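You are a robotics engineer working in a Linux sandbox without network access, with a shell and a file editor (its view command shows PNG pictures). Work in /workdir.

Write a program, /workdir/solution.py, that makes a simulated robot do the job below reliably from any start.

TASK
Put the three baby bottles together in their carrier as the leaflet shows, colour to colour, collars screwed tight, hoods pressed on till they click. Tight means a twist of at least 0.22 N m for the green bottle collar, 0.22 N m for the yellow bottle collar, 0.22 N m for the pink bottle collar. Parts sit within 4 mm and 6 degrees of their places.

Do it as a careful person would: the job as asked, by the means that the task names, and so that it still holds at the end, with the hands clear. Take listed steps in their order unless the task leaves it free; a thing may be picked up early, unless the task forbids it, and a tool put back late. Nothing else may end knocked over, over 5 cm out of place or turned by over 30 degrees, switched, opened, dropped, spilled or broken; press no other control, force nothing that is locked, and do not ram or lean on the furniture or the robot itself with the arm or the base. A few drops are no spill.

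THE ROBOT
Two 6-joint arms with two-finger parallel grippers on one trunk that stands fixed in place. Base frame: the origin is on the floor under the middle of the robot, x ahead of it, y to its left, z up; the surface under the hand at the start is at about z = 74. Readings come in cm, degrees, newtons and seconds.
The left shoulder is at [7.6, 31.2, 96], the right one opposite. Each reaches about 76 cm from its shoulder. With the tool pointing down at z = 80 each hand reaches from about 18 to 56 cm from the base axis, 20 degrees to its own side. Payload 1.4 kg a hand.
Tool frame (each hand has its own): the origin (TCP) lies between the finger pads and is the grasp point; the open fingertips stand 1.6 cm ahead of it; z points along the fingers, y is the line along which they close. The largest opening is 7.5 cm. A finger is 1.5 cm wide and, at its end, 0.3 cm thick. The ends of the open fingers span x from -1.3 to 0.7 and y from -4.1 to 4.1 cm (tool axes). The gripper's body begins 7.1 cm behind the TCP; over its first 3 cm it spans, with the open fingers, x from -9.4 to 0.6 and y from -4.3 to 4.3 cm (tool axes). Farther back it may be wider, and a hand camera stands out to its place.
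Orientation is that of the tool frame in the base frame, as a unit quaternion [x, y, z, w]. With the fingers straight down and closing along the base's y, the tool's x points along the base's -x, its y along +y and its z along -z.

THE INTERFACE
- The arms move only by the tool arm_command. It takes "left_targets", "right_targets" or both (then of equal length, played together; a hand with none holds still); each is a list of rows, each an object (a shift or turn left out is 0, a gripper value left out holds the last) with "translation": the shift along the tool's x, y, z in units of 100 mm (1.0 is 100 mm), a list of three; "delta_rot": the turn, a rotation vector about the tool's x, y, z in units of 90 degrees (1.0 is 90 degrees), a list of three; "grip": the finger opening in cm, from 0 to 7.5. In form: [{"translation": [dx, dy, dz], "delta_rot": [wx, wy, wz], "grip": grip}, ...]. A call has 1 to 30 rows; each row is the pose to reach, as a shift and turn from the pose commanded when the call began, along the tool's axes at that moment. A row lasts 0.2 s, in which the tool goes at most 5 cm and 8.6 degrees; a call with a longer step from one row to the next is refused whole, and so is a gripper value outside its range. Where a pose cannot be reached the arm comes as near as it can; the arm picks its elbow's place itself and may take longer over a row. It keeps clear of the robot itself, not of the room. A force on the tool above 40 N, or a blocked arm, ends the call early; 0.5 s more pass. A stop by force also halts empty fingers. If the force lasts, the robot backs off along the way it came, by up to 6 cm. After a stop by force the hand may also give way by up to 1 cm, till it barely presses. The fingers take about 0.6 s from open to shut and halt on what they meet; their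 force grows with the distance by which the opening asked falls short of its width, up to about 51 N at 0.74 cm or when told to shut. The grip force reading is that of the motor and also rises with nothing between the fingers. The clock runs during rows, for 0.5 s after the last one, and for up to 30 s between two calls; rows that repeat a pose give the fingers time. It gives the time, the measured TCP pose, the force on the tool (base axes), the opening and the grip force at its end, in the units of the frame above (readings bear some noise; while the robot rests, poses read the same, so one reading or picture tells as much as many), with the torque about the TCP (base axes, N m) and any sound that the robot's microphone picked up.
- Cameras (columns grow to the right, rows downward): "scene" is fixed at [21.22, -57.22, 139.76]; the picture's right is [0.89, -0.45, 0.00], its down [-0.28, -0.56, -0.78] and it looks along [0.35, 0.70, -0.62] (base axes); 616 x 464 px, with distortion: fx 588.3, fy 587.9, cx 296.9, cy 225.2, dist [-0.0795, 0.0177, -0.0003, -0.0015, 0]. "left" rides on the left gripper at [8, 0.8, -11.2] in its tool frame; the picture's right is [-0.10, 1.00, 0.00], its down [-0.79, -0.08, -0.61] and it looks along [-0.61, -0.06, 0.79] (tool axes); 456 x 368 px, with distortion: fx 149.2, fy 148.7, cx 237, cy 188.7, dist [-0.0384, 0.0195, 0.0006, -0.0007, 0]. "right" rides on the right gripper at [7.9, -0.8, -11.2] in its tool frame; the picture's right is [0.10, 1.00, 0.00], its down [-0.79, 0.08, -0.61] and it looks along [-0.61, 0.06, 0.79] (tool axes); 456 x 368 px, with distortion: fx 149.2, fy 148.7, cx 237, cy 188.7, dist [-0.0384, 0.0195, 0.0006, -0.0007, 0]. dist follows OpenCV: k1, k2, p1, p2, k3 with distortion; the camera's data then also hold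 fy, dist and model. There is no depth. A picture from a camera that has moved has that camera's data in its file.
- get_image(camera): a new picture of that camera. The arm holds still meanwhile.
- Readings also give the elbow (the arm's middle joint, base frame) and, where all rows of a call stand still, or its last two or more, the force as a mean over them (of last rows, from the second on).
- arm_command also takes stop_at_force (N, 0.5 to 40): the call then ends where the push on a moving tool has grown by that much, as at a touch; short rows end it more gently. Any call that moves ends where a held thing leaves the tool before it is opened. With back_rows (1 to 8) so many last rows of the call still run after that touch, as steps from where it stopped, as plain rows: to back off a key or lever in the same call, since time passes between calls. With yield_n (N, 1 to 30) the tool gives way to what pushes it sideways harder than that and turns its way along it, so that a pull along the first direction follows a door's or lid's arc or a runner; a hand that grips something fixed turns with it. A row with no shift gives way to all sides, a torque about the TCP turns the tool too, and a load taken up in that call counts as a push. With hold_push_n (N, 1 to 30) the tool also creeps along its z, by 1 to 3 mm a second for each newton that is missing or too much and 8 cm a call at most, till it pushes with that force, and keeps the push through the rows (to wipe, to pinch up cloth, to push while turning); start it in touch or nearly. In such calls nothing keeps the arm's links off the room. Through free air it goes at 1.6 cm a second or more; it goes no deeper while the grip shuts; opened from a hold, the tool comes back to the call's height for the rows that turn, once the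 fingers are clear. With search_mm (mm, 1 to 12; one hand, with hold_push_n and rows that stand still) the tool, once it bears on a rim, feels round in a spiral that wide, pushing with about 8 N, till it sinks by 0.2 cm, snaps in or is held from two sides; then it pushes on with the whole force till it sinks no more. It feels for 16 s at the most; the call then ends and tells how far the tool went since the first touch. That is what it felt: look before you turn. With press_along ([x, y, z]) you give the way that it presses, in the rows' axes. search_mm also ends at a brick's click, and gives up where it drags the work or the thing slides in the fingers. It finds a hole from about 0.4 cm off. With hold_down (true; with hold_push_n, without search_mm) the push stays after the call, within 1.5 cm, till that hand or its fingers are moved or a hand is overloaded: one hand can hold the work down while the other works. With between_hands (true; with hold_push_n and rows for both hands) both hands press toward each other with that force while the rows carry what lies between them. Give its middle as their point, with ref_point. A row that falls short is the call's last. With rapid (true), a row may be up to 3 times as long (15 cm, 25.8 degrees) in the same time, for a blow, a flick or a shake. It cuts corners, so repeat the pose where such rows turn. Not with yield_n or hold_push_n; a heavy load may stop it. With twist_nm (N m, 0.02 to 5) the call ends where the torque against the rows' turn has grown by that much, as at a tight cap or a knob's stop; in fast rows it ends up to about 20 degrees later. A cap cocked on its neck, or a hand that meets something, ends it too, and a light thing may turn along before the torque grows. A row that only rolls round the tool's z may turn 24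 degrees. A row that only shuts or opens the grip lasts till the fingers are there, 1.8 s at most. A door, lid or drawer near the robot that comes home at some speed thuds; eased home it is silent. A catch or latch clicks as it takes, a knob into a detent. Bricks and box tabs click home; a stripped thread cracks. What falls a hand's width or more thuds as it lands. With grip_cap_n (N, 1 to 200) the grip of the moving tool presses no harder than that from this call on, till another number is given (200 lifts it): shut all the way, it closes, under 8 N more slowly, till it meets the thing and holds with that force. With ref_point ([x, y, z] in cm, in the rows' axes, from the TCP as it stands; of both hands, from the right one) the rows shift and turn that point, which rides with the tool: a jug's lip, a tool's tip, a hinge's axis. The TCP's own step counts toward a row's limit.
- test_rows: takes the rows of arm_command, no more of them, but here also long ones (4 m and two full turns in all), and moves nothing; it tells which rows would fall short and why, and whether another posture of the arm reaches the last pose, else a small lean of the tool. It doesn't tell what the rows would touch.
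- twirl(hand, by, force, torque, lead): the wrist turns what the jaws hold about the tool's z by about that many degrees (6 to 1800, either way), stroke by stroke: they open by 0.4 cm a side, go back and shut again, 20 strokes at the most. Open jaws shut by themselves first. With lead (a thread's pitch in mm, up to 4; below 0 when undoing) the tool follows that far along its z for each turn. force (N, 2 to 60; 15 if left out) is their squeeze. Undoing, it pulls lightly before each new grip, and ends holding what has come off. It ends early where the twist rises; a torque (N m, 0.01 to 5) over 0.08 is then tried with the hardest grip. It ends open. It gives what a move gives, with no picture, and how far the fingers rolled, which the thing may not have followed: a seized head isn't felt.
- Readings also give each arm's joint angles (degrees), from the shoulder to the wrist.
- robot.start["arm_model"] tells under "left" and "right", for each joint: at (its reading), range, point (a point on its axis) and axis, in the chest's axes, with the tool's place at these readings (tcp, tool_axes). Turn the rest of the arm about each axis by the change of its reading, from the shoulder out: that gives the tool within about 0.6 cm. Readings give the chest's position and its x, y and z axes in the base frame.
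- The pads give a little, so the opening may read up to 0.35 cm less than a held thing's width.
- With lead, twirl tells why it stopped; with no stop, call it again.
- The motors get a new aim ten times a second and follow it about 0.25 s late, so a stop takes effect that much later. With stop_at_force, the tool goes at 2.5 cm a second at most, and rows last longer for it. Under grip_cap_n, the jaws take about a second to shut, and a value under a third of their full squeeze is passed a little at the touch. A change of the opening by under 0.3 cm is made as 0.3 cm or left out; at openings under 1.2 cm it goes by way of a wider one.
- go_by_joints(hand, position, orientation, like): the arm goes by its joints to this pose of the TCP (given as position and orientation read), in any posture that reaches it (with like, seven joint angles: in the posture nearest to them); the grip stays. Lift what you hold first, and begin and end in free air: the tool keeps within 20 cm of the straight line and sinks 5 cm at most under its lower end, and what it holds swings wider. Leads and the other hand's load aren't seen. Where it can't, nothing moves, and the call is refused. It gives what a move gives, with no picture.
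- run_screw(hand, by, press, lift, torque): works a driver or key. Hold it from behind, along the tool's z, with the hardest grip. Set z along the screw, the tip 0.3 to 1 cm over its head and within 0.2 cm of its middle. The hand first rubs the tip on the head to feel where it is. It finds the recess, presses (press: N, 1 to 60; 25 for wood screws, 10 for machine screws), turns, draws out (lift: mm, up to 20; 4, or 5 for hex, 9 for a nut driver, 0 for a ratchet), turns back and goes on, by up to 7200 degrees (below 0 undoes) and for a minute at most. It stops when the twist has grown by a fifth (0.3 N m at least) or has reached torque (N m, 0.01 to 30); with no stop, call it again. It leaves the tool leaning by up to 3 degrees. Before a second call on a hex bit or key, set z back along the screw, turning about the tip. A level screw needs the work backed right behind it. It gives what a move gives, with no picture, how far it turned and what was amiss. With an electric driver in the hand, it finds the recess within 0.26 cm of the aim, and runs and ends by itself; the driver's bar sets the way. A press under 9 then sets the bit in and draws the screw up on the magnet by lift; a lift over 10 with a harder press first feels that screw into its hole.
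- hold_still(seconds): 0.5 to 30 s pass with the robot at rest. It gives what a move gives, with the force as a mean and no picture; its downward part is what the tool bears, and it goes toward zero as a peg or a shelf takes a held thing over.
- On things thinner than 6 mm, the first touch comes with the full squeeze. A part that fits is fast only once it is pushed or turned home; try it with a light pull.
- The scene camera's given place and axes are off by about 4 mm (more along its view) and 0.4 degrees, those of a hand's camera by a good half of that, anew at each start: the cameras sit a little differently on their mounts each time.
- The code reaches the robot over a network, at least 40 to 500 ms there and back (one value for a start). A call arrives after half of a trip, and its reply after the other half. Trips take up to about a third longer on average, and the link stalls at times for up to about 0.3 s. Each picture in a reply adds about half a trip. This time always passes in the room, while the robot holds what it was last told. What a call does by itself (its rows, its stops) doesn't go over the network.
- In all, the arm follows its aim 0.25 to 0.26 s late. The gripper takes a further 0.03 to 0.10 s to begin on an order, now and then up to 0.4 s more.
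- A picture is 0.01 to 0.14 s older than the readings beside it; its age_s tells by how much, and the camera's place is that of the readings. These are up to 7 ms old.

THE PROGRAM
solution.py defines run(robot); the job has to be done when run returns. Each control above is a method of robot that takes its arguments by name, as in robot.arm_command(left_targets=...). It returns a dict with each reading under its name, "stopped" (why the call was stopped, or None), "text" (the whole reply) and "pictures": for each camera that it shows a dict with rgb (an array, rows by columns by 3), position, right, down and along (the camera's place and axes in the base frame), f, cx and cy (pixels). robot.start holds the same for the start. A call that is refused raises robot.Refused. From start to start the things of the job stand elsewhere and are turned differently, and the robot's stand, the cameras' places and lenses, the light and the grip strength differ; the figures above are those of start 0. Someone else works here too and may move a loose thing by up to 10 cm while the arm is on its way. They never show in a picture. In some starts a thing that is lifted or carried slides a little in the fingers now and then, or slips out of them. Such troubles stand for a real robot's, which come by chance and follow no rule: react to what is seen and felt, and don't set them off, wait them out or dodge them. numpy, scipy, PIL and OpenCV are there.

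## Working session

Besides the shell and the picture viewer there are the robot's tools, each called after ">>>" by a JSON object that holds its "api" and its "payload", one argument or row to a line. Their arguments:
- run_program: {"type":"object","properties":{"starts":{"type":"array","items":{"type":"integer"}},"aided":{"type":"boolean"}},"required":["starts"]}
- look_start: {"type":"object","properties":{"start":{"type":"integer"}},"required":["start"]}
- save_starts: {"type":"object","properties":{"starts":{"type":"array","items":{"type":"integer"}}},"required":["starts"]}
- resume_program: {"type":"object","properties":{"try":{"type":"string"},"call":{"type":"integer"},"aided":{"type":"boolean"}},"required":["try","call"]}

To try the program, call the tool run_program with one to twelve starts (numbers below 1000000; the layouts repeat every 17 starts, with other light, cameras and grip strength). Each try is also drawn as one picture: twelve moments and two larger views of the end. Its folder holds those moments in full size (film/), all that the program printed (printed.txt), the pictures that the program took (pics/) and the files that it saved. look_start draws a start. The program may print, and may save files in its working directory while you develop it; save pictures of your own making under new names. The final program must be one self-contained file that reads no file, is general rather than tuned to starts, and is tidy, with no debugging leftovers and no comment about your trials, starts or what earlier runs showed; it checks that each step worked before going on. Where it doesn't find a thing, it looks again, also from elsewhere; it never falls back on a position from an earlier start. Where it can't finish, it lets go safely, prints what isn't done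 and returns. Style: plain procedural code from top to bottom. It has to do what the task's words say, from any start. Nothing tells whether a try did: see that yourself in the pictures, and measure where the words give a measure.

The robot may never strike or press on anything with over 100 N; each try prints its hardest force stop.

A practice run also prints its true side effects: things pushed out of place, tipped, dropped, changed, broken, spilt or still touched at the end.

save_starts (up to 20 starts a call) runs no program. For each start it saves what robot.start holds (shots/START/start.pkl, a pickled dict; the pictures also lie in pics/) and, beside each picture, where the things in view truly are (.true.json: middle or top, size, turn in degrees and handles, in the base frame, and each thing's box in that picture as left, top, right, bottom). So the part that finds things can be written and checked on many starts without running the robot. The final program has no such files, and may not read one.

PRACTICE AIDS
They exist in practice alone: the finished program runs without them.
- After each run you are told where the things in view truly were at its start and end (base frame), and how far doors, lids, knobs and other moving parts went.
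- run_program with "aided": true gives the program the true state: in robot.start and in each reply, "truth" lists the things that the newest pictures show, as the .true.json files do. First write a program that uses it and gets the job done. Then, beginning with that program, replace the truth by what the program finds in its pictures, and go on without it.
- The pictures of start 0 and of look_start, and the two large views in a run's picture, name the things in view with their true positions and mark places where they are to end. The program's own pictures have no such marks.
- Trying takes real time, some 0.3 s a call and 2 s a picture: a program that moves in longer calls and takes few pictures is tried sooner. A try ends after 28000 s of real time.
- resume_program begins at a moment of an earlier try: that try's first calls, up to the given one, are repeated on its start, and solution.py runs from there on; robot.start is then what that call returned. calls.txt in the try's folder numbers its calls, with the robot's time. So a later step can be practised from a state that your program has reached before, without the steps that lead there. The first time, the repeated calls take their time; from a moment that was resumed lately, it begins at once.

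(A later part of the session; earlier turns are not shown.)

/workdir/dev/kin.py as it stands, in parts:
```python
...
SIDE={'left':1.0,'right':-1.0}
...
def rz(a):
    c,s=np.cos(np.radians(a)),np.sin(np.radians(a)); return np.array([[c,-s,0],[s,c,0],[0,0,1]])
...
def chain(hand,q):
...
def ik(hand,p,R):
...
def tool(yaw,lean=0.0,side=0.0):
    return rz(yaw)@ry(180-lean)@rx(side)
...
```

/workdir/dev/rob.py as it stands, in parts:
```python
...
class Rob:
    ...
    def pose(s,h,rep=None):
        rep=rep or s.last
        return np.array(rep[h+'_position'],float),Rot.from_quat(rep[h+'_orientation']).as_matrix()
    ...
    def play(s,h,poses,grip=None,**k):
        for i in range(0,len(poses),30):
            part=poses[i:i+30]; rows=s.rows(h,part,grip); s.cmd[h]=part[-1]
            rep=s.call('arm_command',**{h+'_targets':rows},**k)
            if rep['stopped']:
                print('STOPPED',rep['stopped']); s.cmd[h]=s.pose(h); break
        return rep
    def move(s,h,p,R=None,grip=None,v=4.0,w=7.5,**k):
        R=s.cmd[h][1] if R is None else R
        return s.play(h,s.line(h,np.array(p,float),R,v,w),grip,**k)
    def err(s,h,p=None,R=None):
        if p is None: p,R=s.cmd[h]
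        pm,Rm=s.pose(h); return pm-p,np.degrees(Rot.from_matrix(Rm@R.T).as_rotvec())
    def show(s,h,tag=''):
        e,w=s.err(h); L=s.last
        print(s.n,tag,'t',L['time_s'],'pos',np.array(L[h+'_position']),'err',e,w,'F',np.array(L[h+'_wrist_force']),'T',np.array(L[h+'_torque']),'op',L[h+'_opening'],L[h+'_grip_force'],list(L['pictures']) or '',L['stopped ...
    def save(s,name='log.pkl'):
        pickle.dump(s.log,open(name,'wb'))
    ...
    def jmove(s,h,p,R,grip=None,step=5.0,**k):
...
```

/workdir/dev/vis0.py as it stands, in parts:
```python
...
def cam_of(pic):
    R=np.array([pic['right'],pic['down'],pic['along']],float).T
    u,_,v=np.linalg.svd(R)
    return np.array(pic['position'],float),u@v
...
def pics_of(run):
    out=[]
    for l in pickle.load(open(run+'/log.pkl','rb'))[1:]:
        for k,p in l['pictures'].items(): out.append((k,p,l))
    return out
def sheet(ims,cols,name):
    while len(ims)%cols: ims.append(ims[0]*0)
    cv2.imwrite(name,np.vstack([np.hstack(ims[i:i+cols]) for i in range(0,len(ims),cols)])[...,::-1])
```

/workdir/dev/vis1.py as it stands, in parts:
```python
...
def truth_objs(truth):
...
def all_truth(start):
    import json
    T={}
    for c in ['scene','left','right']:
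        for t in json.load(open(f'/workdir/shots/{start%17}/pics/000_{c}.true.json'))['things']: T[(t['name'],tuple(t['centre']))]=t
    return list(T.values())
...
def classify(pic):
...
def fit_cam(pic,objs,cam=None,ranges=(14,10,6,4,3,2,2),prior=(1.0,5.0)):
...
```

>>> {"api": "run_program", "payload": {
  "starts": [7,11,8],
  "aided": true
}}

```text
start 7: the program ran to its end; ended at 135 s after 134 calls; force stops 0; side effects: none; picture: runs/007_start7/film.png
truly, at the start (base frame, cm): bottle carrier middle [53.0, 10.0, 75.9], turned -90.0 degrees; green sleeved bottle middle [38.1, 32.1, 79.6], turned -151.0 degrees; vent tube middle [49.5, 38.5, 79.3], turned -107.0 degrees; teat middle [34.8, 19.1, 76.1], turned -100.0 degrees; yellow sleeved bottle middle [46.5, 53.3, 79.6], turned 154.0 degrees; vent tube middle [55.7, 36.6, 79.3], turned -107.0 degrees; teat middle [67.4, -17.8, 76.1], turned -175.0 degrees; pink sleeved bottle middle [62.7, 23.7, 79.6], turned -89.0 degrees; vent tube middle [62.0, 34.7, 79.3], turned -107.0 degrees; teat middle [63.6, 10.5, 76.1], turned 88.0 degrees; green bottle collar middle [38.2, 5.0, 75.3], turned 7.0 degrees; green bottle hood middle [62.7, 3.1, 76.0], turned -113.0 degrees; yellow bottle collar middle [42.1, -11.0, 75.3], turned -4.0 degrees; yellow bottle hood middle [50.7, -19.9, 76.0], turned 115.0 degrees; pink bottle collar middle [57.1, -9.3, 75.3], turned 73.0 degrees; pink bottle hood middle [40.0, -3.6, 76.0], turned -45.0 degrees
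truly, at the end (base frame, cm): bottle carrier middle [53.0, 10.0, 75.9], turned -90.0 degrees; green sleeved bottle middle [38.1, 32.1, 79.6], turned -151.0 degrees; vent tube middle [49.5, 38.5, 79.3], turned -107.0 degrees; teat middle [34.8, 19.1, 76.1], turned -100.0 degrees; yellow sleeved bottle middle [46.5, 53.3, 79.6], turned 154.0 degrees; vent tube middle [55.7, 36.6, 79.3], turned -107.0 degrees; teat middle [67.4, -17.8, 76.1], turned -175.0 degrees; pink sleeved bottle middle [62.7, 23.7, 79.6], turned -89.0 degrees; vent tube middle [62.0, 34.7, 79.3], turned -107.0 degrees; teat middle [63.6, 10.5, 76.1], turned 88.0 degrees; green bottle collar middle [38.2, 5.0, 75.3], turned 7.0 degrees; green bottle hood middle [62.7, 3.1, 76.0], turned -113.0 degrees; yellow bottle collar middle [42.1, -11.0, 75.3], turned -4.0 degrees; yellow bottle hood middle [50.7, -19.9, 76.0], turned 115.0 degrees; pink bottle collar middle [57.1, -9.3, 75.3], turned 73.0 degrees; pink bottle hood middle [40.0, -3.6, 76.0], turned -45.0 degrees

start 11: the program ran to its end; ended at 123 s after 134 calls; force stops 0; side effects: none; picture: runs/007_start11/film.png
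truly, at the start (base frame, cm): bottle carrier middle [48.0, 10.0, 75.9], turned -90.0 degrees; green sleeved bottle middle [34.3, 28.9, 79.6], turned 122.0 degrees; vent tube middle [41.8, 44.6, 79.3], turned -98.0 degrees; teat middle [47.5, -7.9, 76.1], turned 147.0 degrees; yellow sleeved bottle middle [58.3, 17.3, 79.6], turned 59.0 degrees; vent tube middle [48.3, 43.7, 79.3], turned -98.0 degrees; teat middle [37.6, 16.9, 76.1], turned 48.0 degrees; pink sleeved bottle middle [37.8, 2.9, 79.6], turned 119.0 degrees; vent tube middle [54.7, 42.8, 79.3], turned -98.0 degrees; teat middle [29.9, -18.1, 76.1], turned 139.0 degrees; green bottle collar middle [30.7, -32.9, 75.3], turned -167.0 degrees; green bottle hood middle [37.1, -24.1, 76.0], turned -99.0 degrees; yellow bottle collar middle [36.5, -7.3, 75.3], turned -148.0 degrees; yellow bottle hood middle [57.8, 3.5, 76.0], turned -152.0 degrees; pink bottle collar middle [56.3, -10.8, 75.3], turned -127.0 degrees; pink bottle hood middle [51.0, -19.4, 76.0], turned 164.0 degrees
truly, at the end (base frame, cm): bottle carrier middle [48.0, 10.0, 75.9], turned -90.0 degrees; green sleeved bottle middle [34.3, 28.9, 79.6], turned 122.0 degrees; vent tube middle [41.8, 44.6, 79.3], turned -98.0 degrees; teat middle [47.5, -7.9, 76.1], turned 147.0 degrees; yellow sleeved bottle middle [58.3, 17.3, 79.6], turned 59.0 degrees; vent tube middle [48.3, 43.7, 79.3], turned -98.0 degrees; teat middle [37.6, 16.9, 76.1], turned 48.0 degrees; pink sleeved bottle middle [37.8, 2.9, 79.6], turned 119.0 degrees; vent tube middle [54.7, 42.8, 79.3], turned -98.0 degrees; teat middle [29.9, -18.1, 76.1], turned 139.0 degrees; green bottle collar middle [30.7, -32.9, 75.3], turned -167.0 degrees; green bottle hood middle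 [37.1, -24.1, 76.0], turned -99.0 degrees; yellow bottle collar middle [36.5, -7.3, 75.3], turned -148.0 degrees; yellow bottle hood middle [57.8, 3.5, 76.0], turned -152.0 degrees; pink bottle collar middle [56.3, -10.8, 75.3], turned -127.0 degrees; pink bottle hood middle [51.0, -19.4, 76.0], turned 164.0 degrees

start 8: the program ran to its end; ended at 159 s after 134 calls; force stops 0; side effects: none; picture: runs/007_start8/film.png
truly, at the start (base frame, cm): bottle carrier middle [56.4, 11.4, 75.9], turned -90.0 degrees; green sleeved bottle middle [33.5, 30.7, 79.6], turned 161.0 degrees; vent tube middle [45.2, 38.0, 79.3], turned -84.0 degrees; teat middle [45.2, 9.6, 76.1], turned 28.0 degrees; yellow sleeved bottle middle [42.6, 22.7, 79.6], turned 0.0 degrees; vent tube middle [51.6, 38.7, 79.3], turned -84.0 degrees; teat middle [42.7, -14.2, 76.1], turned 134.0 degrees; pink sleeved bottle middle [48.9, 49.6, 79.6], turned 67.0 degrees; vent tube middle [58.1, 39.3, 79.3], turned -84.0 degrees; teat middle [39.9, -26.4, 76.1], turned 40.0 degrees; green bottle collar middle [60.5, -5.7, 75.3], turned 177.0 degrees; green bottle hood middle [66.1, -16.4, 76.0], turned -23.0 degrees; yellow bottle collar middle [34.2, 8.7, 75.3], turned 35.0 degrees; yellow bottle hood middle [55.1, -27.1, 76.0], turned -167.0 degrees; pink bottle collar middle [43.6, -2.6, 75.3], turned -178.0 degrees; pink bottle hood middle [52.5, -9.2, 76.0], turned -85.0 degrees
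truly, at the end (base frame, cm): bottle carrier middle [56.4, 11.4, 75.9], turned -90.0 degrees; green sleeved bottle middle [33.5, 30.7, 79.6], turned 161.0 degrees; vent tube middle [45.2, 38.0, 79.3], turned -84.0 degrees; teat middle [45.2, 9.6, 76.1], turned 28.0 degrees; yellow sleeved bottle middle [42.6, 22.7, 79.6], turned 0.0 degrees; vent tube middle [51.6, 38.7, 79.3], turned -84.0 degrees; teat middle [42.7, -14.2, 76.1], turned 134.0 degrees; pink sleeved bottle middle [48.9, 49.6, 79.6], turned 67.0 degrees; vent tube middle [58.1, 39.3, 79.3], turned -84.0 degrees; teat middle [39.9, -26.4, 76.1], turned 40.0 degrees; green bottle collar middle [60.5, -5.7, 75.3], turned 177.0 degrees; green bottle hood middle [66.1, -16.4, 76.0], turned -23.0 degrees; yellow bottle collar middle [34.2, 8.7, 75.3], turned 35.0 degrees; yellow bottle hood middle [55.1, -27.1, 76.0], turned -167.0 degrees; pink bottle collar middle [43.6, -2.6, 75.3], turned -178.0 degrees; pink bottle hood middle [52.5, -9.2, 76.0], turned -85.0 degrees
```

```bash
cd /workdir; cat > dev/cal.py <<'E'
import sys,time; sys.path.insert(0,'dev')
from vis1 import *
np.set_printoptions(precision=2,suppress=True,linewidth=200)
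out={}
for st in (7,11,8):
    objs=truth_objs(all_truth(st))
    for k,p,l in pics_of(f'runs/007_start{st}'):
        if k=='scene': continue
        classify(p); c0=cam_of(p); cam,I=fit_cam(p,objs,None,(18,14,10,6,4,3,2,2)); g=I['w']>.5
        rd=l['reading']; q=np.delete(rd[k+'_joint angles'],2); qc=ik(k,*rd['cmd'][k])
        out.setdefault((st,k),[]).append(dict(q=q,qc=qc,c0=c0,cam=cam,cov=I['cov'],mad=np.median(abs(I['e'][g])),n=g.sum(),p=np.array(rd[k+'_position']),R=Rot.from_quat(rd[k+'_orientation']).as_matrix()))
pickle.dump(out,open('dev/cal.pkl','wb'))
E
python3 dev/cal.py; cat > dev/cal2.py <<'E'
import sys,time; sys.path.insert(0,'dev')
from vis1 import *
np.set_printoptions(precision=2,suppress=True,linewidth=200)
D=pickle.load(open('dev/cal.pkl','rb'))
for key in [(7,'left')]:
    prev=None
    for d in D[key]:
        h=key[1]; dR=d['cam'][1]@d['c0'][1].T; w=Rot.from_matrix(dR).as_rotvec(); dp=d['cam'][0]+dR@(d['p']-d['c0'][0])-d['p']
        p,R,pts,ax=chain(h,d['q']); J=np.vstack([np.cross(ax,p-pts).T,ax.T]); dq=np.degrees(np.linalg.solve(J,np.r_[dp,w]))
        print(np.round(d['q']),'dtcp',dp,'w',np.degrees(w),'dq',dq.round(1),'dir',''.join('+' if x>0 else '-' for x in (d['q']-prev)) if prev is not None else '',d['n'],d['mad'].round(2)); prev=d['q']
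E
python3 dev/cal2.py
```

```text
[ 34.  12.  97.  62.  79. -47.] dtcp [-0.19 -0.05  0.28] w [-0.11 -1.51  2.8 ] dq [ 0.6 -1.7  1.6 -1.8  1.3  3.3] dir  458 0.29
[46. 23. 90. 54. 94. 16.] dtcp [-0.28 -0.39  0.08] w [-1.05 -2.12  2.66] dq [ 1.  -1.9  2.6 -2.7  1.6  3.4] dir ++--++ 486 0.36
[45. 23. 90. 52. 97. 21.] dtcp [-0.41 -0.59  0.04] w [-1.03 -2.19  2.37] dq [ 1.4 -1.7  2.5 -2.7  1.7  3.5] dir --+-++ 504 0.33
[ 46.  22.  90.  53. 100.  25.] dtcp [-0.31 -0.44  0.02] w [-1.28 -2.34  2.62] dq [ 1.2 -1.9  2.8 -2.9  1.8  3.5] dir +--+++ 538 0.36
[ 25.  23.  91.  53.  87. -15.] dtcp [-0.1  -0.15  0.3 ] w [-0.14 -1.97  2.8 ] dq [ 0.5 -1.9  2.1 -2.2  1.4  3.1] dir -+++-- 491 0.35
[27. 23. 82. 57. 88. -5.] dtcp [-0.14 -0.16  0.33] w [-0.78 -1.84  2.57] dq [ 0.4 -2.1  2.6 -2.5  1.1  2.8] dir ++-+++ 515 0.37
[28. 23. 80. 57. 91. -7.] dtcp [-0.15 -0.13  0.31] w [-0.93 -1.51  2.69] dq [ 0.3 -1.8  2.1 -2.   0.9  2.9] dir +---+- 510 0.37
[27. 23. 81. 57. 90. -4.] dtcp [-0.22 -0.26  0.38] w [-0.7  -2.05  2.38] dq [ 0.7 -2.3  2.7 -2.6  1.3  2.8] dir -+++-+ 512 0.35
[23. 33. 72. 73. 90.  9.] dtcp [-0.15 -0.4   0.02] w [-0.   -2.84  2.22] dq [ 0.8 -2.9  4.  -3.8  1.2  3. ] dir -+-+-+ 525 0.36
[12. 38. 61. 80. 90.  1.] dtcp [ 0.05 -0.03  0.09] w [ 0.22 -2.49  2.59] dq [ 0.1 -2.7  3.9 -3.6  0.8  2.6] dir -+-++- 602 0.39
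[13. 37. 62. 83. 88. -3.] dtcp [ 0.02  0.02 -0.02] w [ 0.6  -2.65  2.7 ] dq [ 0.1 -3.   4.4 -4.   1.1  2.9] dir +-++-- 544 0.38
[12. 37. 62. 82. 89. -1.] dtcp [-0.05 -0.2  -0.01] w [ 0.29 -2.34  2.23] dq [ 0.3 -2.7  4.  -3.5  0.7  2.6] dir --+-++ 573 0.33
[ -5.  -2. 114.  47.  85. -12.] dtcp [-0.31  0.04  0.38] w [-0.09 -2.06  2.62] dq [-0.1 -2.7  2.1 -1.7  0.6  2.4] dir --+--- 577 0.47
[ 27.  36.  72.  71.  89. -35.] dtcp [-0.13 -0.21  0.13] w [-0.33 -2.18  2.51] dq [ 0.4 -2.1  2.9 -3.   0.7  2.9] dir ++-++- 407 0.32
[ 28.  37.  71.  70.  88. -38.] dtcp [-0.05  0.04  0.12] w [-0.01 -1.88  2.71] dq [ 0.1 -1.8  2.5 -2.5  0.9  2.8] dir ++---- 477 0.3
[ 30.  38.  70.  68.  85. -43.] dtcp [-0.16  0.08  0.12] w [-0.18 -1.99  2.79] dq [ 0.2 -2.4  3.6 -3.3  1.   2.9] dir ++---- 530 0.3
[ 8. 20. 93. 67. 89. 45.] dtcp [ 0.13 -0.22  0.14] w [ 0.86 -2.56  2.4 ] dq [ 0.7 -2.3  2.3 -2.5  1.2  3.1] dir --+-++ 497 0.37
[ 22.  28.  74.  77.  90. -28.] dtcp [-0.27 -0.19  0.02] w [ 0.06 -2.81  2.85] dq [ 0.6 -2.9  4.  -3.7  1.2  3.4] dir ++-++- 496 0.38
[ 24.  29.  74.  76.  92. -32.] dtcp [-0.32 -0.16  0.03] w [-0.18 -2.79  2.85] dq [ 0.6 -2.9  4.  -3.7  1.   3.4] dir ++--+- 458 0.35
[ 23.  30.  72.  77.  91. -36.] dtcp [-0.31 -0.25  0.06] w [ 0.04 -2.99  2.51] dq [ 0.8 -3.1  4.3 -3.9  1.2  3.3] dir -+-+-- 469 0.37
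[ 31.  24.  93.  57.  88. -14.] dtcp [-0.29 -0.28  0.11] w [-0.08 -2.24  2.56] dq [ 0.9 -2.1  2.6 -2.6  1.5  3.3] dir +-+--+ 399 0.31
[ 44.  38.  69.  63.  84. -32.] dtcp [-0.24 -0.15  0.2 ] w [-0.61 -1.51  2.69] dq [ 0.5 -1.9  2.8 -2.7  1.1  3.1] dir ++-+-- 469 0.33
[ 42.  38.  69.  63.  82. -30.] dtcp [-0.31 -0.21  0.07] w [-0.31 -1.42  2.44] dq [ 0.7 -1.8  2.9 -2.7  1.3  3. ] dir --+--+ 456 0.38
[ 43.  37.  71.  61.  79. -26.] dtcp [-0.22 -0.15  0.07] w [-0.09 -1.38  2.81] dq [ 0.7 -1.7  2.6 -2.6  1.6  3.3] dir +-+--+ 415 0.35
[  8.  23.  94.  63.  90. -33.] dtcp [-0.18  0.11  0.03] w [ 0.09 -2.73  2.42] dq [-0.2 -2.7  3.4 -3.4  0.5  2.3] dir --+++- 398 0.44
[-8. 24. 82. 73. 90. 30.] dtcp [0.11 0.02 0.25] w [ 1.05 -2.32  2.37] dq [ 0.1 -2.4  2.4 -2.5  0.8  2.5] dir -+-+++ 402 0.32
[-6. 25. 82. 75. 89. 29.] dtcp [0.14 0.26 0.19] w [ 1.4  -2.41  2.86] dq [-0.2 -2.5  2.5 -2.7  1.   2.7] dir ++++-- 441 0.36
[-8. 25. 83. 74. 85. 31.] dtcp [0.11 0.12 0.08] w [ 1.27 -1.85  2.35] dq [ 0.  -2.1  2.3 -2.4  0.9  2.4] dir --+--+ 449 0.31
[-3. 30. 76. 74. 89. 31.] dtcp [0.22 0.06 0.14] w [ 0.79 -2.11  2.36] dq [-0.  -2.   2.3 -2.5  0.7  2.3] dir ++--++ 491 0.32
[ 16.  38.  59.  83.  90. -48.] dtcp [-0.22 -0.01  0.09] w [ 0.09 -2.68  2.81] dq [ 0.2 -3.3  5.1 -4.3  0.9  3. ] dir ++-++- 462 0.47
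[ 18.  37.  61.  84.  88. -53.] dtcp [-0.19  0.12  0.07] w [ 0.33 -2.63  2.77] dq [ 0.2 -3.2  4.9 -4.2  1.   3. ] dir +-++-- 479 0.43
[ 19.  37.  60.  86.  85. -51.] dtcp [-0.06  0.11  0.09] w [ 0.41 -2.49  2.62] dq [ 0.1 -2.9  4.2 -3.8  1.1  2.8] dir ++-+-+ 490 0.45
```

```bash
cd /workdir; cat > dev/cal2.py <<'E'
import sys,time; sys.path.insert(0,'dev')
from vis1 import *
np.set_printoptions(precision=2,suppress=True,linewidth=200)
D=pickle.load(open('dev/cal.pkl','rb'))
def feats(h,d,prev,model):
    p,R,pts,ax=chain(h,d['q']); J=np.vstack([np.cross(ax,p-pts).T,ax.T*57.3])/57.3
    cols=[]
    if 'off' in model: cols+=list(J.T)
    if 'tool' in model: cols+=[np.r_[R[:,i],0,0,0] for i in range(3)]+[np.r_[0,0,0,R[:,i]] for i in range(3)]
    if 'base' in model: cols+=list(np.eye(6))
    com=p-R@[3.5,0,11]; g=np.array([0,0,-1.])
    tau=np.array([np.cross(com-pts[j],g)@ax[j] for j in range(6)]); tau[1]+=1.2*np.cross(pts[3]-pts[1],g)@ax[1]+1.2*np.cross(pts[2]-pts[1],g)@ax[1]; tau[2]+=1.2*np.cross(pts[3]-pts[2],g)@ax[2]
    if 'flex' in model: cols+=[J[:,j]*tau[j]/(50 if j<3 else 5) for j in (1,2,3,4)]
    if 'dir' in model: cols+=list((J*np.sign(d['q']-prev)).T)
    if 'rotonly' in model: cols+=[np.r_[0,0,0,ax[j]] for j in (0,1,4)]
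    if 'rflex' in model: cols+=[np.r_[0,0,0,ax[j]]*tau[j]/(50 if j<3 else 5) for j in (1,2,3,4)]
    if 'sin' in model: cols+=[J[:,j]*f(np.radians(d['q'][j])) for j in range(6) for f in (np.sin,np.cos)]
    return np.array(cols).T
for model in ['off','tool','off tool','off tool flex','off tool flex dir','off tool rotonly','off tool rotonly rflex','off tool rotonly rflex flex','off tool rotonly rflex flex dir','off tool base flex dir sin']:
    res=[];xs=[]
    for key,L in D.items():
        h=key[1];A=[];b=[];prev=L[0]['q']
        for d in L:
            dR=d['cam'][1]@d['c0'][1].T; w=np.degrees(Rot.from_matrix(dR).as_rotvec()); dp=d['cam'][0]+dR@(d['p']-d['c0'][0])-d['p']
            if d['mad']<.55 and d['n']>250: A.append(feats(h,d,prev,model)); b.append(np.r_[dp,w])
            prev=d['q']
        W=np.array([1/.05]*3+[1/.15]*3); A=np.array(A);b=np.array(b); Aw=(A*W[:,None]).reshape(-1,A.shape[2]); bw=(b*W).ravel()
        x=np.linalg.solve(Aw.T@Aw+np.eye(A.shape[2])/2**2,Aw.T@bw); res.append((b-A@x).std(0)); xs.append(x)
        if model=='off': print(key,len(b),'mean',b.mean(0),'std',b.std(0))
    print(model.ljust(36),np.mean(res,0))
    if model in('off tool rotonly rflex flex dir',): print(np.array(xs).round(1))
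E
python3 dev/cal2.py
```

```text
(7, 'left') 32 mean [-0.14 -0.11  0.13 -0.01 -2.22  2.59] std [0.16 0.19 0.11 0.64 0.44 0.19]
(7, 'right') 31 mean [-0.26 -0.12 -0.23  0.92 -0.2  -1.08] std [0.11 0.1  0.09 0.26 0.41 0.18]
(11, 'left') 32 mean [-0.14 -0.08 -0.3  -0.23 -1.61  0.53] std [0.13 0.13 0.1  0.28 0.33 0.43]
(11, 'right') 32 mean [-0.16  0.19 -0.12  0.75 -0.79  0.07] std [0.13 0.13 0.09 0.24 0.41 0.45]
(8, 'left') 32 mean [ 0.07  0.36 -0.25  0.87  0.35  0.27] std [0.12 0.12 0.12 0.46 0.28 0.21]
(8, 'right') 32 mean [-0.13  0.06  0.05 -0.35 -1.52  4.54] std [0.21 0.12 0.09 0.19 0.34 0.18]
off                                  [0.11 0.15 0.14 0.32 0.24 0.27]
tool                                 [0.14 0.15 0.1  0.56 0.41 0.27]
off tool                             [0.1  0.14 0.12 0.31 0.24 0.27]
off tool flex                        [0.09 0.13 0.09 0.3  0.26 0.27]
off tool flex dir                    [0.08 0.13 0.08 0.26 0.23 0.16]
off tool rotonly                     [0.1  0.13 0.09 0.3  0.24 0.27]
off tool rotonly rflex               [0.09 0.12 0.08 0.27 0.21 0.27]
off tool rotonly rflex flex          [0.09 0.12 0.08 0.27 0.21 0.27]
off tool rotonly rflex flex dir      [0.08 0.12 0.07 0.23 0.18 0.16]
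[[ 0.4 -2.1  2.5 -0.6  1.   1.2  0.1 -0.2  0.1  0.  -0.2 -1.2  0.7 -1.9  0.4  3.6 -0.1 -0.1 -0.  -0.1 -0.1 -0.1 -0.4 -1.   0.1 -0.  -0.   0.6 -4.3]
 [-0.4 -0.7  0.4 -0.  -1.3  0.1  0.1 -0.2  0.1 -0.   0.1  0.1  0.3 -0.   0.3  1.4 -0.  -0.   0.  -0.1 -0.  -0.1 -0.6  1.5  0.5  0.2 -2.6  0.2 -1.2]
 [ 0.4 -2.  -1.2 -0.8  0.4 -0.2  0.2 -0.1  0.4  0.1  0.2  0.2  0.7  1.8  0.2  2.6 -0.1 -0.1  0.  -0.2 -0.2 -0.4 -1.3  0.8 -0.1 -1.1  0.3 -0.1 -2.6]
 [-0.1 -1.2 -1.8 -0.6 -1.3 -0.3  0.  -0.   0.2 -0.4  0.2 -0.3  0.3  2.3  0.3  1.7 -0.  -0.  -0.  -0.1 -0.2 -0.4 -0.5  2.1  1.2  0.1 -2.6 -0.5 -1.4]
 [-0.3  1.5 -2.2  1.2  0.3 -0.4 -0.1  0.1 -0.1 -0.  -0.1  0.4 -0.1  1.2  0.4 -0.8 -0.1 -0.1 -0.  -0.1 -0.1 -0.1 -0.8 -0.3  0.3  0.5 -1.2  0.   0.1]
 [ 0.  -3.6  1.1 -1.3 -1.2 -2.3  0.3 -0.2  0.4 -0.1  0.1 -2.3  1.  -0.   0.5  4.2 -0.1 -0.  -0.  -0.1 -0.  -0.  -0.   2.9  2.2 -0.7 -0.8  0.  -4.7]]
off tool base flex dir sin           [0.06 0.06 0.07 0.12 0.17 0.13]
```

```bash
cd /workdir; cat > dev/aid.py <<'E'
from rob import *
from vis1 import *
UP=np.array([0,0,1.])
class Aid(Rob):
    def __init__(s,robot):
        super().__init__(robot); s.corr={h:(np.zeros(3),np.eye(3)) for h in SIDE}; s.truth=robot.start.get('truth'); s.held={h:None for h in SIDE}
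    def true(s,h):
        p,R=s.pose(h); dp,dR=s.corr[h]; return p+dp,dR@R
    def look(s,h,quiet=False):
        pic=classify(s.pic(h)); p,R=s.pose(h); c0=cam_of(pic); pt,_=s.true(h); dp,dR=s.corr[h]
        objs=[o for o in truth_objs(s.truth) if not o.get('tilt') and (o['base'][2]<75.0 and (s.held[h] is None or np.linalg.norm((o['base']-pt)[:2])>1.5) or o['kind']=='ring')]
        cam,I=fit_cam(pic,objs,(pt+dR@(c0[0]-p),dR@c0[1]),(12,8,5,3,2,2))
        dR=cam[1]@c0[1].T; s.corr[h]=(cam[0]+dR@(p-c0[0])-p,dR); g=I['w']>.5
        if not quiet: print('  look',s.n,h,s.corr[h][0],np.degrees(Rot.from_matrix(dR).as_rotvec()),g.sum(),np.median(abs(I['e'][g])).round(2))
        pic['cam']=cam; del pic['im'],pic['maps']
        return pic
    def toread(s,h,p,R):
        dp,dR=s.corr[h]; return np.array(p,float)-dp,dR.T@R
    def go(s,h,p,R,**k):
        return s.jmove(h,*s.toread(h,p,R),**k)
    def lin(s,h,p,R,**k):
        return s.move(h,*s.toread(h,p,R),**k)
    def servo(s,h,p,R,tol=.08,n=10,gain=.7,**k):
        pd,Rd=s.toread(h,p,R); hist=[]
        for i in range(n):
            e,w=s.err(h,pd,Rd); hist.append(round(float(np.linalg.norm(e)),2))
            if np.linalg.norm(e)<tol and np.linalg.norm(w)<1.2: break
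            pc,Rc=s.cmd[h]
            s.move(h,pc-gain*e,Rot.from_rotvec(-gain*np.radians(w)*(np.linalg.norm(w)>.8)).as_matrix()@Rc,v=1.0,**k)
        print('  servo',hist,np.linalg.norm(w).round(1))
    def shift(s,h,d,v=.5,**k):
        return s.move(h,s.cmd[h][0]+np.array(d,float),v=v,**k)
    def grip(s,h,g,n=1,**k):
        return s.play(h,[s.cmd[h]]*n,grip=g,**k)
    def find(s,name,near=None):
        T=[t for t in s.truth if name in t['name']]
        return min(T,key=lambda t:np.linalg.norm(np.array(t['centre'][:2])-near[:2])) if near is not None else T[0]
    def tell(s,*names):
        for t in s.truth:
            if any(n in t['name'] for n in names): print('   T',t['name'],t['centre'],'yaw',t['yaw'],'tilt',t['tilt'],t['foot_top_z'],{k:v for k,v in t.items() if k not in('name','centre','yaw','tilt','foot_top_z','size','box')} or '')
    def said(s):
        print('   >',[x for x in s.last['text'].split('\n') if not x.startswith(('time_s','left_','right_','chest','left j','right j'))])
E
cat > solution.py <<'E'
import sys, os
sys.path.insert(0,'/workdir/dev')
import numpy as np
from aid import *
def run(robot):
    r=Aid(robot)
    try: main(r)
    finally: r.save()
def pick(r,h,xy,z,R,opening,force,hover=6):
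    r.go(h,np.r_[xy,z+hover],R,grip=opening); r.look(h)
    r.lin(h,np.r_[xy,z+hover/2],R,v=1); r.look(h); r.servo(h,np.r_[xy,z+hover/2],R)
    r.shift(h,[0,0,-hover/2]); r.look(h); r.servo(h,np.r_[xy,z],R)
    r.grip(h,0,grip_cap_n=force); r.show(h,'grip'); r.said(); r.held[h]=1
def side_view(r,h,c,yaw,lean=50,back=15):
    R=tool(yaw,lean); cam=np.array(c)-rz(yaw)@[back,0,0]
    p=cam-R@[8,0,-11.2]; print(p,ik(h,p,R)); r.jmove(h,p,R); r.pic(h)
def main(r):
    h='left'; R=tool(-20)
    r.jmove('right',[25,-35,97],tool(0))
    r.jmove(h,[30,20,97],R); r.look(h)
    b=r.find('green sleeved')['centre']; c=r.find('carrier'); ring=np.array(c['centre'])-8*rz(c['yaw'])[:,0]
    pick(r,h,b[:2],85.2,R,5.5,15)
    r.shift(h,[0,0,7],v=1); r.look(h); r.tell('green sleeved'); r.show(h)
    R=tool(0)
    r.go(h,np.r_[ring[:2],91],R); r.look(h); b=r.find('green sleeved'); off=np.array(b['centre'])-r.true(h)[0]; print('off',off); r.tell('green sleeved')
    r.servo(h,np.r_[ring[:2]-off[:2],90],R); r.look(h); r.tell('green sleeved')
    for i in range(10):
        r.shift(h,[0,0,-.5]); r.show(h)
    r.look(h); r.tell('green sleeved','carrier')
    r.grip(h,5.5); r.held[h]=None; r.shift(h,[0,0,6],v=1); r.look(h); r.tell('green sleeved','carrier')
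    v=r.find('vent',np.array([30,37]))['centre']; R=tool(0)
    r.go(h,[v[0],v[1],95],R)
    pick(r,h,v[:2],84.5,R,5.5,12,4)
    r.look(h); r.tell('vent')
    r.shift(h,[0,0,6],v=.5); r.show(h); r.shift(h,[0,0,6],v=1); r.look(h); r.tell('vent')
    r.go(h,[38,3,93],tool(-10)); r.look(h)
    r.jmove('right',[25,-25,95],tool(40,20))
    side_view(r,'right',[38,3,90],60,45,24)
    side_view(r,'right',[38,3,87],60,50,21)
    r.jmove('right',[25,-25,95],tool(40,20))
    b=r.find('green sleeved')['centre']
    r.go(h,[b[0],b[1],96.5],R); r.look(h); v=r.find('vent',np.array(b)); off=np.array(v['centre'])-r.true(h)[0]; print('off',off,v)
    r.servo(h,np.r_[np.array(b[:2])-off[:2],96],R); r.shift(h,[0,0,-5.5],v=1); r.look(h); r.servo(h,np.r_[np.array(b[:2])-off[:2],90],R); r.look(h)
    for i in range(5):
        r.shift(h,[0,0,-.5]); r.show(h)
    r.look(h); r.tell('vent','green sl')
    r.grip(h,5.5); r.said(); r.held[h]=None; r.shift(h,[0,0,5],v=1); r.look(h); r.tell('vent','green sl')
E
```

```text
(no output)
```

>>> {"api": "run_program", "payload": {
  "starts": [4],
  "aided": true
}}

```text
start 4: the program ran to its end; ended at 83 s after 93 calls; force stops 0; side effects: none; picture: runs/008_start4/film.png
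truly, at the start (base frame, cm): bottle carrier middle [38.3, 11.3, 75.9], turned -89.0 degrees; green sleeved bottle middle [27.0, 13.0, 79.6], turned -83.0 degrees; vent tube middle [29.8, 36.9, 79.3], turned -64.0 degrees; teat middle [40.3, -8.2, 76.1], turned 87.0 degrees; yellow sleeved bottle middle [26.1, 25.5, 79.6], turned -51.0 degrees; vent tube middle [35.7, 39.7, 79.3], turned -64.0 degrees; teat middle [47.7, -1.9, 76.1], turned 100.0 degrees; pink sleeved bottle middle [47.9, 20.6, 79.6], turned 73.0 degrees; vent tube middle [41.5, 42.5, 79.3], turned -64.0 degrees; teat middle [30.4, 4.2, 76.1], turned -15.0 degrees; green bottle collar middle [42.1, -20.8, 75.3], turned 89.0 degrees; green bottle hood middle [20.0, -5.4, 76.0], turned -134.0 degrees; yellow bottle collar middle [36.7, -33.7, 75.3], turned -71.0 degrees; yellow bottle hood middle [29.8, -8.7, 76.0], turned 160.0 degrees; pink bottle collar middle [56.4, -30.8, 75.3], turned -25.0 degrees; pink bottle hood middle [19.5, -15.7, 76.0], turned 61.0 degrees
truly, at the end (base frame, cm): bottle carrier middle [38.3, 11.3, 75.9], turned -89.0 degrees; green sleeved bottle middle [38.0, 19.3, 80.3], turned -63.0 degrees; vent tube middle [38.1, 19.3, 81.9], turned -71.0 degrees; teat middle [40.3, -8.2, 76.1], turned 87.0 degrees; yellow sleeved bottle middle [26.1, 25.5, 79.6], turned -51.0 degrees; vent tube middle [35.7, 39.7, 79.3], turned -64.0 degrees; teat middle [47.7, -1.9, 76.1], turned 100.0 degrees; pink sleeved bottle middle [47.9, 20.6, 79.6], turned 73.0 degrees; vent tube middle [41.5, 42.5, 79.3], turned -64.0 degrees; teat middle [30.4, 4.2, 76.1], turned -15.0 degrees; green bottle collar middle [42.1, -20.8, 75.3], turned 89.0 degrees; green bottle hood middle [20.0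, -5.4, 76.0], turned -134.0 degrees; yellow bottle collar middle [36.7, -33.7, 75.3], turned -71.0 degrees; yellow bottle hood middle [29.8, -8.7, 76.0], turned 160.0 degrees; pink bottle collar middle [56.4, -30.8, 75.3], turned -25.0 degrees; pink bottle hood middle [19.5, -15.7, 76.0], turned 61.0 degrees
tilt 2 [74.7, 83.9] 
   T vent tube [35.7, 39.7, 79.3] yaw -64.0 tilt 0 [74.8, 83.8] 
   T vent tube [41.5, 42.5, 79.3] yaw -64.0 tilt 0 [74.8, 83.8] 
59  t 53.1 pos [29.56 37.43 90.42] err [ 0.03 -0.04 -0.12] [-0.39 -0.02  0.26] F [ 1.  -0.9 -2.1] T [-0.05 -0.03  0.05] op 3.43 13.9  
  look 61 left [ 0.63 -0.23 -0.31] [-0.21  2.58 -1.6 ] 401 0.34
   T vent tube [29.8, 37.0, 91.3] yaw -65.0 tilt 3 [86.7, 95.9] 
   T vent tube [35.7, 39.7, 79.3] yaw -64.0 tilt 0 [74.8, 83.8] 
   T vent tube [41.5, 42.5, 79.3] yaw -64.0 tilt 0 [74.8, 83.8] 
  look 63 left [ 0.54  0.5  -0.37] [ 2.57  1.56 -2.27] 560 0.26
[32.79 -6.03 87.74] [ 36.27   0.25 138.15  -0.86  73.47 -17.27]
[34.36 -3.3  85.93] [ 37.74   7.95 138.76 -14.51  73.13 -14.74]
  look 71 left [ 0.64  0.31 -0.27] [ 2.01  2.62 -1.39] 456 0.27
off [-0.59  0.08 -4.98] {'name': 'vent tube', 'centre': [37.4, 19.2, 91.4], 'size': [3.5, 3.5, 9.0], 'yaw': -63.0, 'tilt': 3, 'foot_top_z': [86.8, 96.0]}
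  servo [0.72, 0.31, 0.12, 0.12, 0.09, 0.09, 0.13, 0.1, 0.07] 0.5
  look 81 left [ 0.38  0.25 -0.14] [ 1.87  2.84 -1.81] 518 0.29
  servo [1.11, 0.37, 0.04] 0.7
  look 84 left [ 0.43  0.22 -0.18] [ 1.89  2.43 -1.78] 507 0.31
85  t 77.3 pos [38.19 18.93 89.69] err [-0.06  0.14  0.29] [0.21 0.28 0.34] F [0.6 0.  2.3] T [0.1  0.03 0.04] op 3.43 14.0  
86  t 78.1 pos [38.13 18.98 89.17] err [-0.12  0.19  0.27] [0.32 0.51 0.45] F [ 0.5 -0.1  3. ] T [0.06 0.03 0.05] op 3.43 14.3  
87  t 78.8 pos [38.1  19.05 88.68] err [-0.15  0.26  0.28] [0.32 0.62 0.45] F [-1.2 -0.2  2.1] T [0.06 0.05 0.08] op 3.43 14.2  
88  t 79.6 pos [38.15 18.97 88.26] err [-0.1   0.18  0.36] [0.32 0.51 0.45] F [-0.3  0.2  2.8] T [0.03 0.1  0.06] op 3.43 14.0  
89  t 80.4 pos [38.12 18.93 87.74] err [-0.13  0.14  0.34] [0.32 0.51 0.34] F [-1.5  0.2  3.1] T [0.07 0.02 0.08] op 3.43 14.1  
  look 90 left [ 0.39  0.27 -0.21] [ 1.88  2.41 -1.7 ] 524 0.28
   T green sleeved bottle [38.2, 19.3, 80.4] yaw -64.0 tilt 2 [74.7, 86.1] 
   T vent tube [38.4, 19.1, 82.6] yaw -65.0 tilt 3 [77.9, 87.2] 
   T vent tube [35.7, 39.7, 79.3] yaw -64.0 tilt 0 [74.8, 83.8] 
   T vent tube [41.5, 42.5, 79.3] yaw -64.0 tilt 0 [74.8, 83.8] 
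   > []
  look 93 left [ 0.63  0.26 -0.35] [ 1.79  2.18 -1.6 ] 609 0.34
   T green sleeved bottle [38.0, 19.3, 80.3] yaw -63.0 tilt 0 [74.7, 85.9] 
   T vent tube [38.1, 19.3, 81.9] yaw -71.0 tilt 0 [77.4, 86.4] 
   T vent tube [35.7, 39.7, 79.3] yaw -64.0 tilt 0 [74.8, 83.8] 
   T vent tube [41.5, 42.5, 79.3] yaw -64.0 tilt 0 [74.8, 83.8]
```

```bash
cd /workdir; head -c 4800 runs/008_start4/printed.txt | cut -c1-170; cat > dev/show.py <<'E'
import sys; sys.path.insert(0,'/workdir/dev')
from vis1 import *
# show.py run cols scale [x0,y0,x1,y1] calls...
run=sys.argv[1]; cols=int(sys.argv[2]); sc=float(sys.argv[3]); box=list(map(int,sys.argv[4].split(','))); want=list(map(int,sys.argv[5:]))
ims=[]
for k,p,l in pics_of(run):
    if not want or l['call'][2] in want:
        im=cv2.resize(p['rgb'][box[1]:box[3],box[0]:box[2]],None,fx=sc,fy=sc,interpolation=cv2.INTER_CUBIC); cv2.putText(im,f"{l['call'][2]} {k}",(5,20),0,.6,(255,255,255),2); ims.append(im)
sheet(ims,cols,'/workdir/view/a.png')
E
python3 dev/show.py runs/008_start4 3 2.4 110,30,370,270 20 23 61 66 68 71 84 90 93
```

```text
  look 3 left [ 0.53  0.27 -0.05] [ 1.78  2.12 -2.03] 416 0.3
  look 5 left [ 0.59  0.72 -0.06] [ 2.78  2.02 -2.35] 527 0.29
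  look 7 left [ 0.72  0.69 -0.24] [ 2.67  1.62 -1.6 ] 549 0.3
  servo [0.27, 0.24, 0.14, 0.14, 0.09, 0.08] 0.8
  look 14 left [ 0.74  0.65 -0.24] [ 2.62  1.54 -1.62] 536 0.31
  servo [0.35, 0.14, 0.02] 0.7
17 grip t 16.8 pos [26.43 12.29 85.45] err [0.19 0.2  0.04] [ 0.25 -0.03  0.44] F [-1.3  0.9  0.3] T [ 0.02 -0.05  0.04] op 3.46 14.2  
   > []
  look 19 left [ 0.93  0.52 -0.32] [ 2.57  1.12 -1.46] 438 0.27
   T green sleeved bottle [27.1, 12.9, 86.2] yaw -83.0 tilt 0 [80.6, 91.8] 
19  t 18.8 pos [26.45 12.1  92.12] err [ 0.21  0.01 -0.29] [-0.05 -0.45  0.09] F [ 0.5  0.3 -3.4] T [ 0.01 -0.08  0.  ] op 3.46 14.4  
  look 21 left [ 0.56  0.32 -0.26] [ 1.81  2.16 -1.68] 552 0.32
off [-0.27  0.12 -5.51]
   T green sleeved bottle [37.8, 19.4, 85.6] yaw -63.0 tilt 1 [79.9, 91.2] 
  servo [1.18, 0.71, 0.11, 0.15, 0.11, 0.09, 0.09, 0.15, 0.04] 0.4
  look 30 left [ 0.52  0.3  -0.22] [ 1.85  2.38 -1.67] 557 0.32
   T green sleeved bottle [38.2, 19.2, 84.4] yaw -64.0 tilt 1 [78.7, 90.0] 
31  t 27.7 pos [37.67 18.84 89.92] err [0.01 0.05 0.14] [0.39 0.16 0.34] F [ 1.8 -1.1  1.2] T [ 0.04 -0.01  0.06] op 3.46 14.9  
32  t 28.5 pos [37.73 18.84 89.48] err [0.07 0.05 0.2 ] [0.4  0.04 0.34] F [-0.4  0.8  1.6] T [0.05 0.03 0.05] op 3.46 14.8  
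33  t 29.3 pos [37.65 18.93 88.97] err [-0.01  0.14  0.19] [0.39 0.05 0.46] F [-0.7  0.2  1.2] T [0.03 0.02 0.06] op 3.46 14.7  
34  t 30.0 pos [37.78 18.84 88.62] err [0.12 0.05 0.34] [ 0.28 -0.19  0.35] F [1.2 0.  5.3] T [-0.01  0.03  0.06] op 3.46 14.7  
35  t 30.8 pos [37.83 18.82 88.46] err [0.17 0.03 0.68] [ 0.18 -0.53  0.24] F [ 4.4  0.  18.2] T [0.11 0.15 0.03] op 3.46 15.1  
36  t 31.6 pos [37.81 18.88 88.24] err [0.15 0.09 0.96] [ 0.05 -0.53  0.47] F [ 2.5  2.  22.1] T [0.02 0.21 0.06] op 3.46 15.2  
37  t 32.3 pos [37.93 18.85 86.85] err [0.27 0.06 0.07] [ 0.06 -0.65  0.36] F [-0.1 -0.2 -0.7] T [ 0.   -0.03  0.02] op 3.46 15.2  
38  t 33.1 pos [37.9  18.87 86.28] err [0.24 0.08 0.  ] [ 0.06 -0.54  0.24] F [-0.8  0.6  1.9] T [0.02 0.01 0.01] op 3.46 15.4  
39  t 33.9 pos [37.84 18.88 86.09] err [0.18 0.09 0.31] [ 0.06 -0.54  0.24] F [ 3.8 -1.1 11.4] T [ 0.17 -0.11  0.  ] op 3.46 14.9  
40  t 34.6 pos [37.68 18.88 85.98] err [0.02 0.09 0.7 ] [ 0.06 -0.19  0.23] F [ 1.6 -0.7 15. ] T [ 0.35 -0.15 -0.05] op 3.46 15.1  
  look 41 left [ 0.51  0.33 -0.07] [ 1.79  2.15 -1.53] 524 0.28
   T bottle carrier [38.3, 11.3, 75.9] yaw -89.0 tilt 0 [74.0, 77.8] 
   T green sleeved bottle [38.0, 19.3, 80.3] yaw -64.0 tilt 0 [74.7, 86.0] 
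  look 44 left [ 0.56  0.3  -0.33] [ 1.72  2.34 -1.64] 661 0.32
   T bottle carrier [38.3, 11.3, 75.9] yaw -89.0 tilt 0 [74.0, 77.8] 
   T green sleeved bottle [38.0, 19.3, 80.3] yaw -64.0 tilt 0 [74.7, 85.9] 
  look 47 left [ 0.17 -0.35  0.06] [-0.14  3.28 -1.58] 421 0.33
  look 49 left [ 0.29 -0.4  -0.01] [-0.22  2.69 -1.49] 418 0.31
  servo [0.35, 0.14, 0.09, 0.1, 0.12, 0.08] 0.6
  look 56 left [ 0.41 -0.5  -0.06] [-0.04  2.55 -1.78] 414 0.28
  servo [0.07] 0.5
57 grip t 49.9 pos [29.5  37.39 84.44] err [-0.03 -0.08 -0.1 ] [-0.51  0.2   0.25] F [-4.1 -0.7  0. ] T [-0.05 -0.04  0.  ] op 3.43 14.5  
   > []
  look 58 left [ 0.48 -0.43 -0.09] [-0.02  2.48 -1.74] 389 0.3
   T vent tube [29.9, 37.0, 79.3] yaw -65.0 tilt 2 [74.7, 83.9] 
   T vent tube [35.7, 39.7, 79.3] yaw -64.0 tilt 0 [74.8, 83.8] 
   T vent tube [41.5, 42.5, 79.3] yaw -64.0 tilt 0 [74.8, 83.8] 
59  t 53.1 pos [29.56 37.43 90.42] err [ 0.03 -0.04 -0.12] [-0.39 -0.02  0.26] F [ 1.  -0.9 -2.1] T [-0.05 -0.03  0.05] op 3.43 13.9  
  look 61 left [ 0.63 -0.23 -0.31] [-0.21  2.58 -1.6 ] 401 0.34
   T vent tube [29.8, 37.0, 91.3] yaw -65.0 tilt 3 [86.7, 95.9] 
   T vent tube [35.7, 39.7, 79.3] yaw -64.0 tilt 0 [74.8, 83.8] 
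   T vent tube [41.5, 42.5, 79.3] yaw -64.0 tilt 0 [74.8, 83.8] 
  look 63 left [ 0.54  0.5  -0.37] [ 2.57  1.56 -2.27] 560 0.26
[32.79 -6.03 87.74] [ 36.27   0.25 138.15  -0.86  73.47 -17.27]
[34.36 -3.3  85.93] [ 37.74   7.95 138.76 -14.51  73.13 -14.74]
  look 71 left [ 0.64  0.31 -0.27] [ 2.01  2.62 -1.39] 456 0.27
off [-0.59  0.08 -4.98] {'name': 'vent tube', 'centre': [37.4, 19.2, 91.4], 'size': [3.5, 3.5, 9.0], 'yaw': -63.0, 'tilt': 3, 'foot_top_z': [86.8, 96.0]}
  servo [0.72, 0.31, 0.12, 0.12, 0.09, 0.09, 0.13, 0.1, 0.07] 0.5
  look 81 left [ 0.38  0.25 -0.14] [ 1.87  2.84 -1.81] 518 0.29
  servo [1.11, 0.37, 0.04] 0.7
  look 84 left [ 0.43  0.22 -0.18] [ 1.89  2.43 -1.78] 507 0.31
85  t 77.3 pos [38.19 18.93 89.69] err [-0.06  0.14  0.29] [0.21 0.28 0.34] F [0.6 0.  2.3] T [0.1  0.03 0.04] op 3.43 14.0  
86  t 78.1 pos [38.13 18.98 89.17] err [-0.12  0.19  0.27] [0.32 0.51 0.45] F [ 0.5 -0.1  3. ] T [0.06 0.03 0.05] op 3.43 14.3  
87  t 78.8 pos 
```

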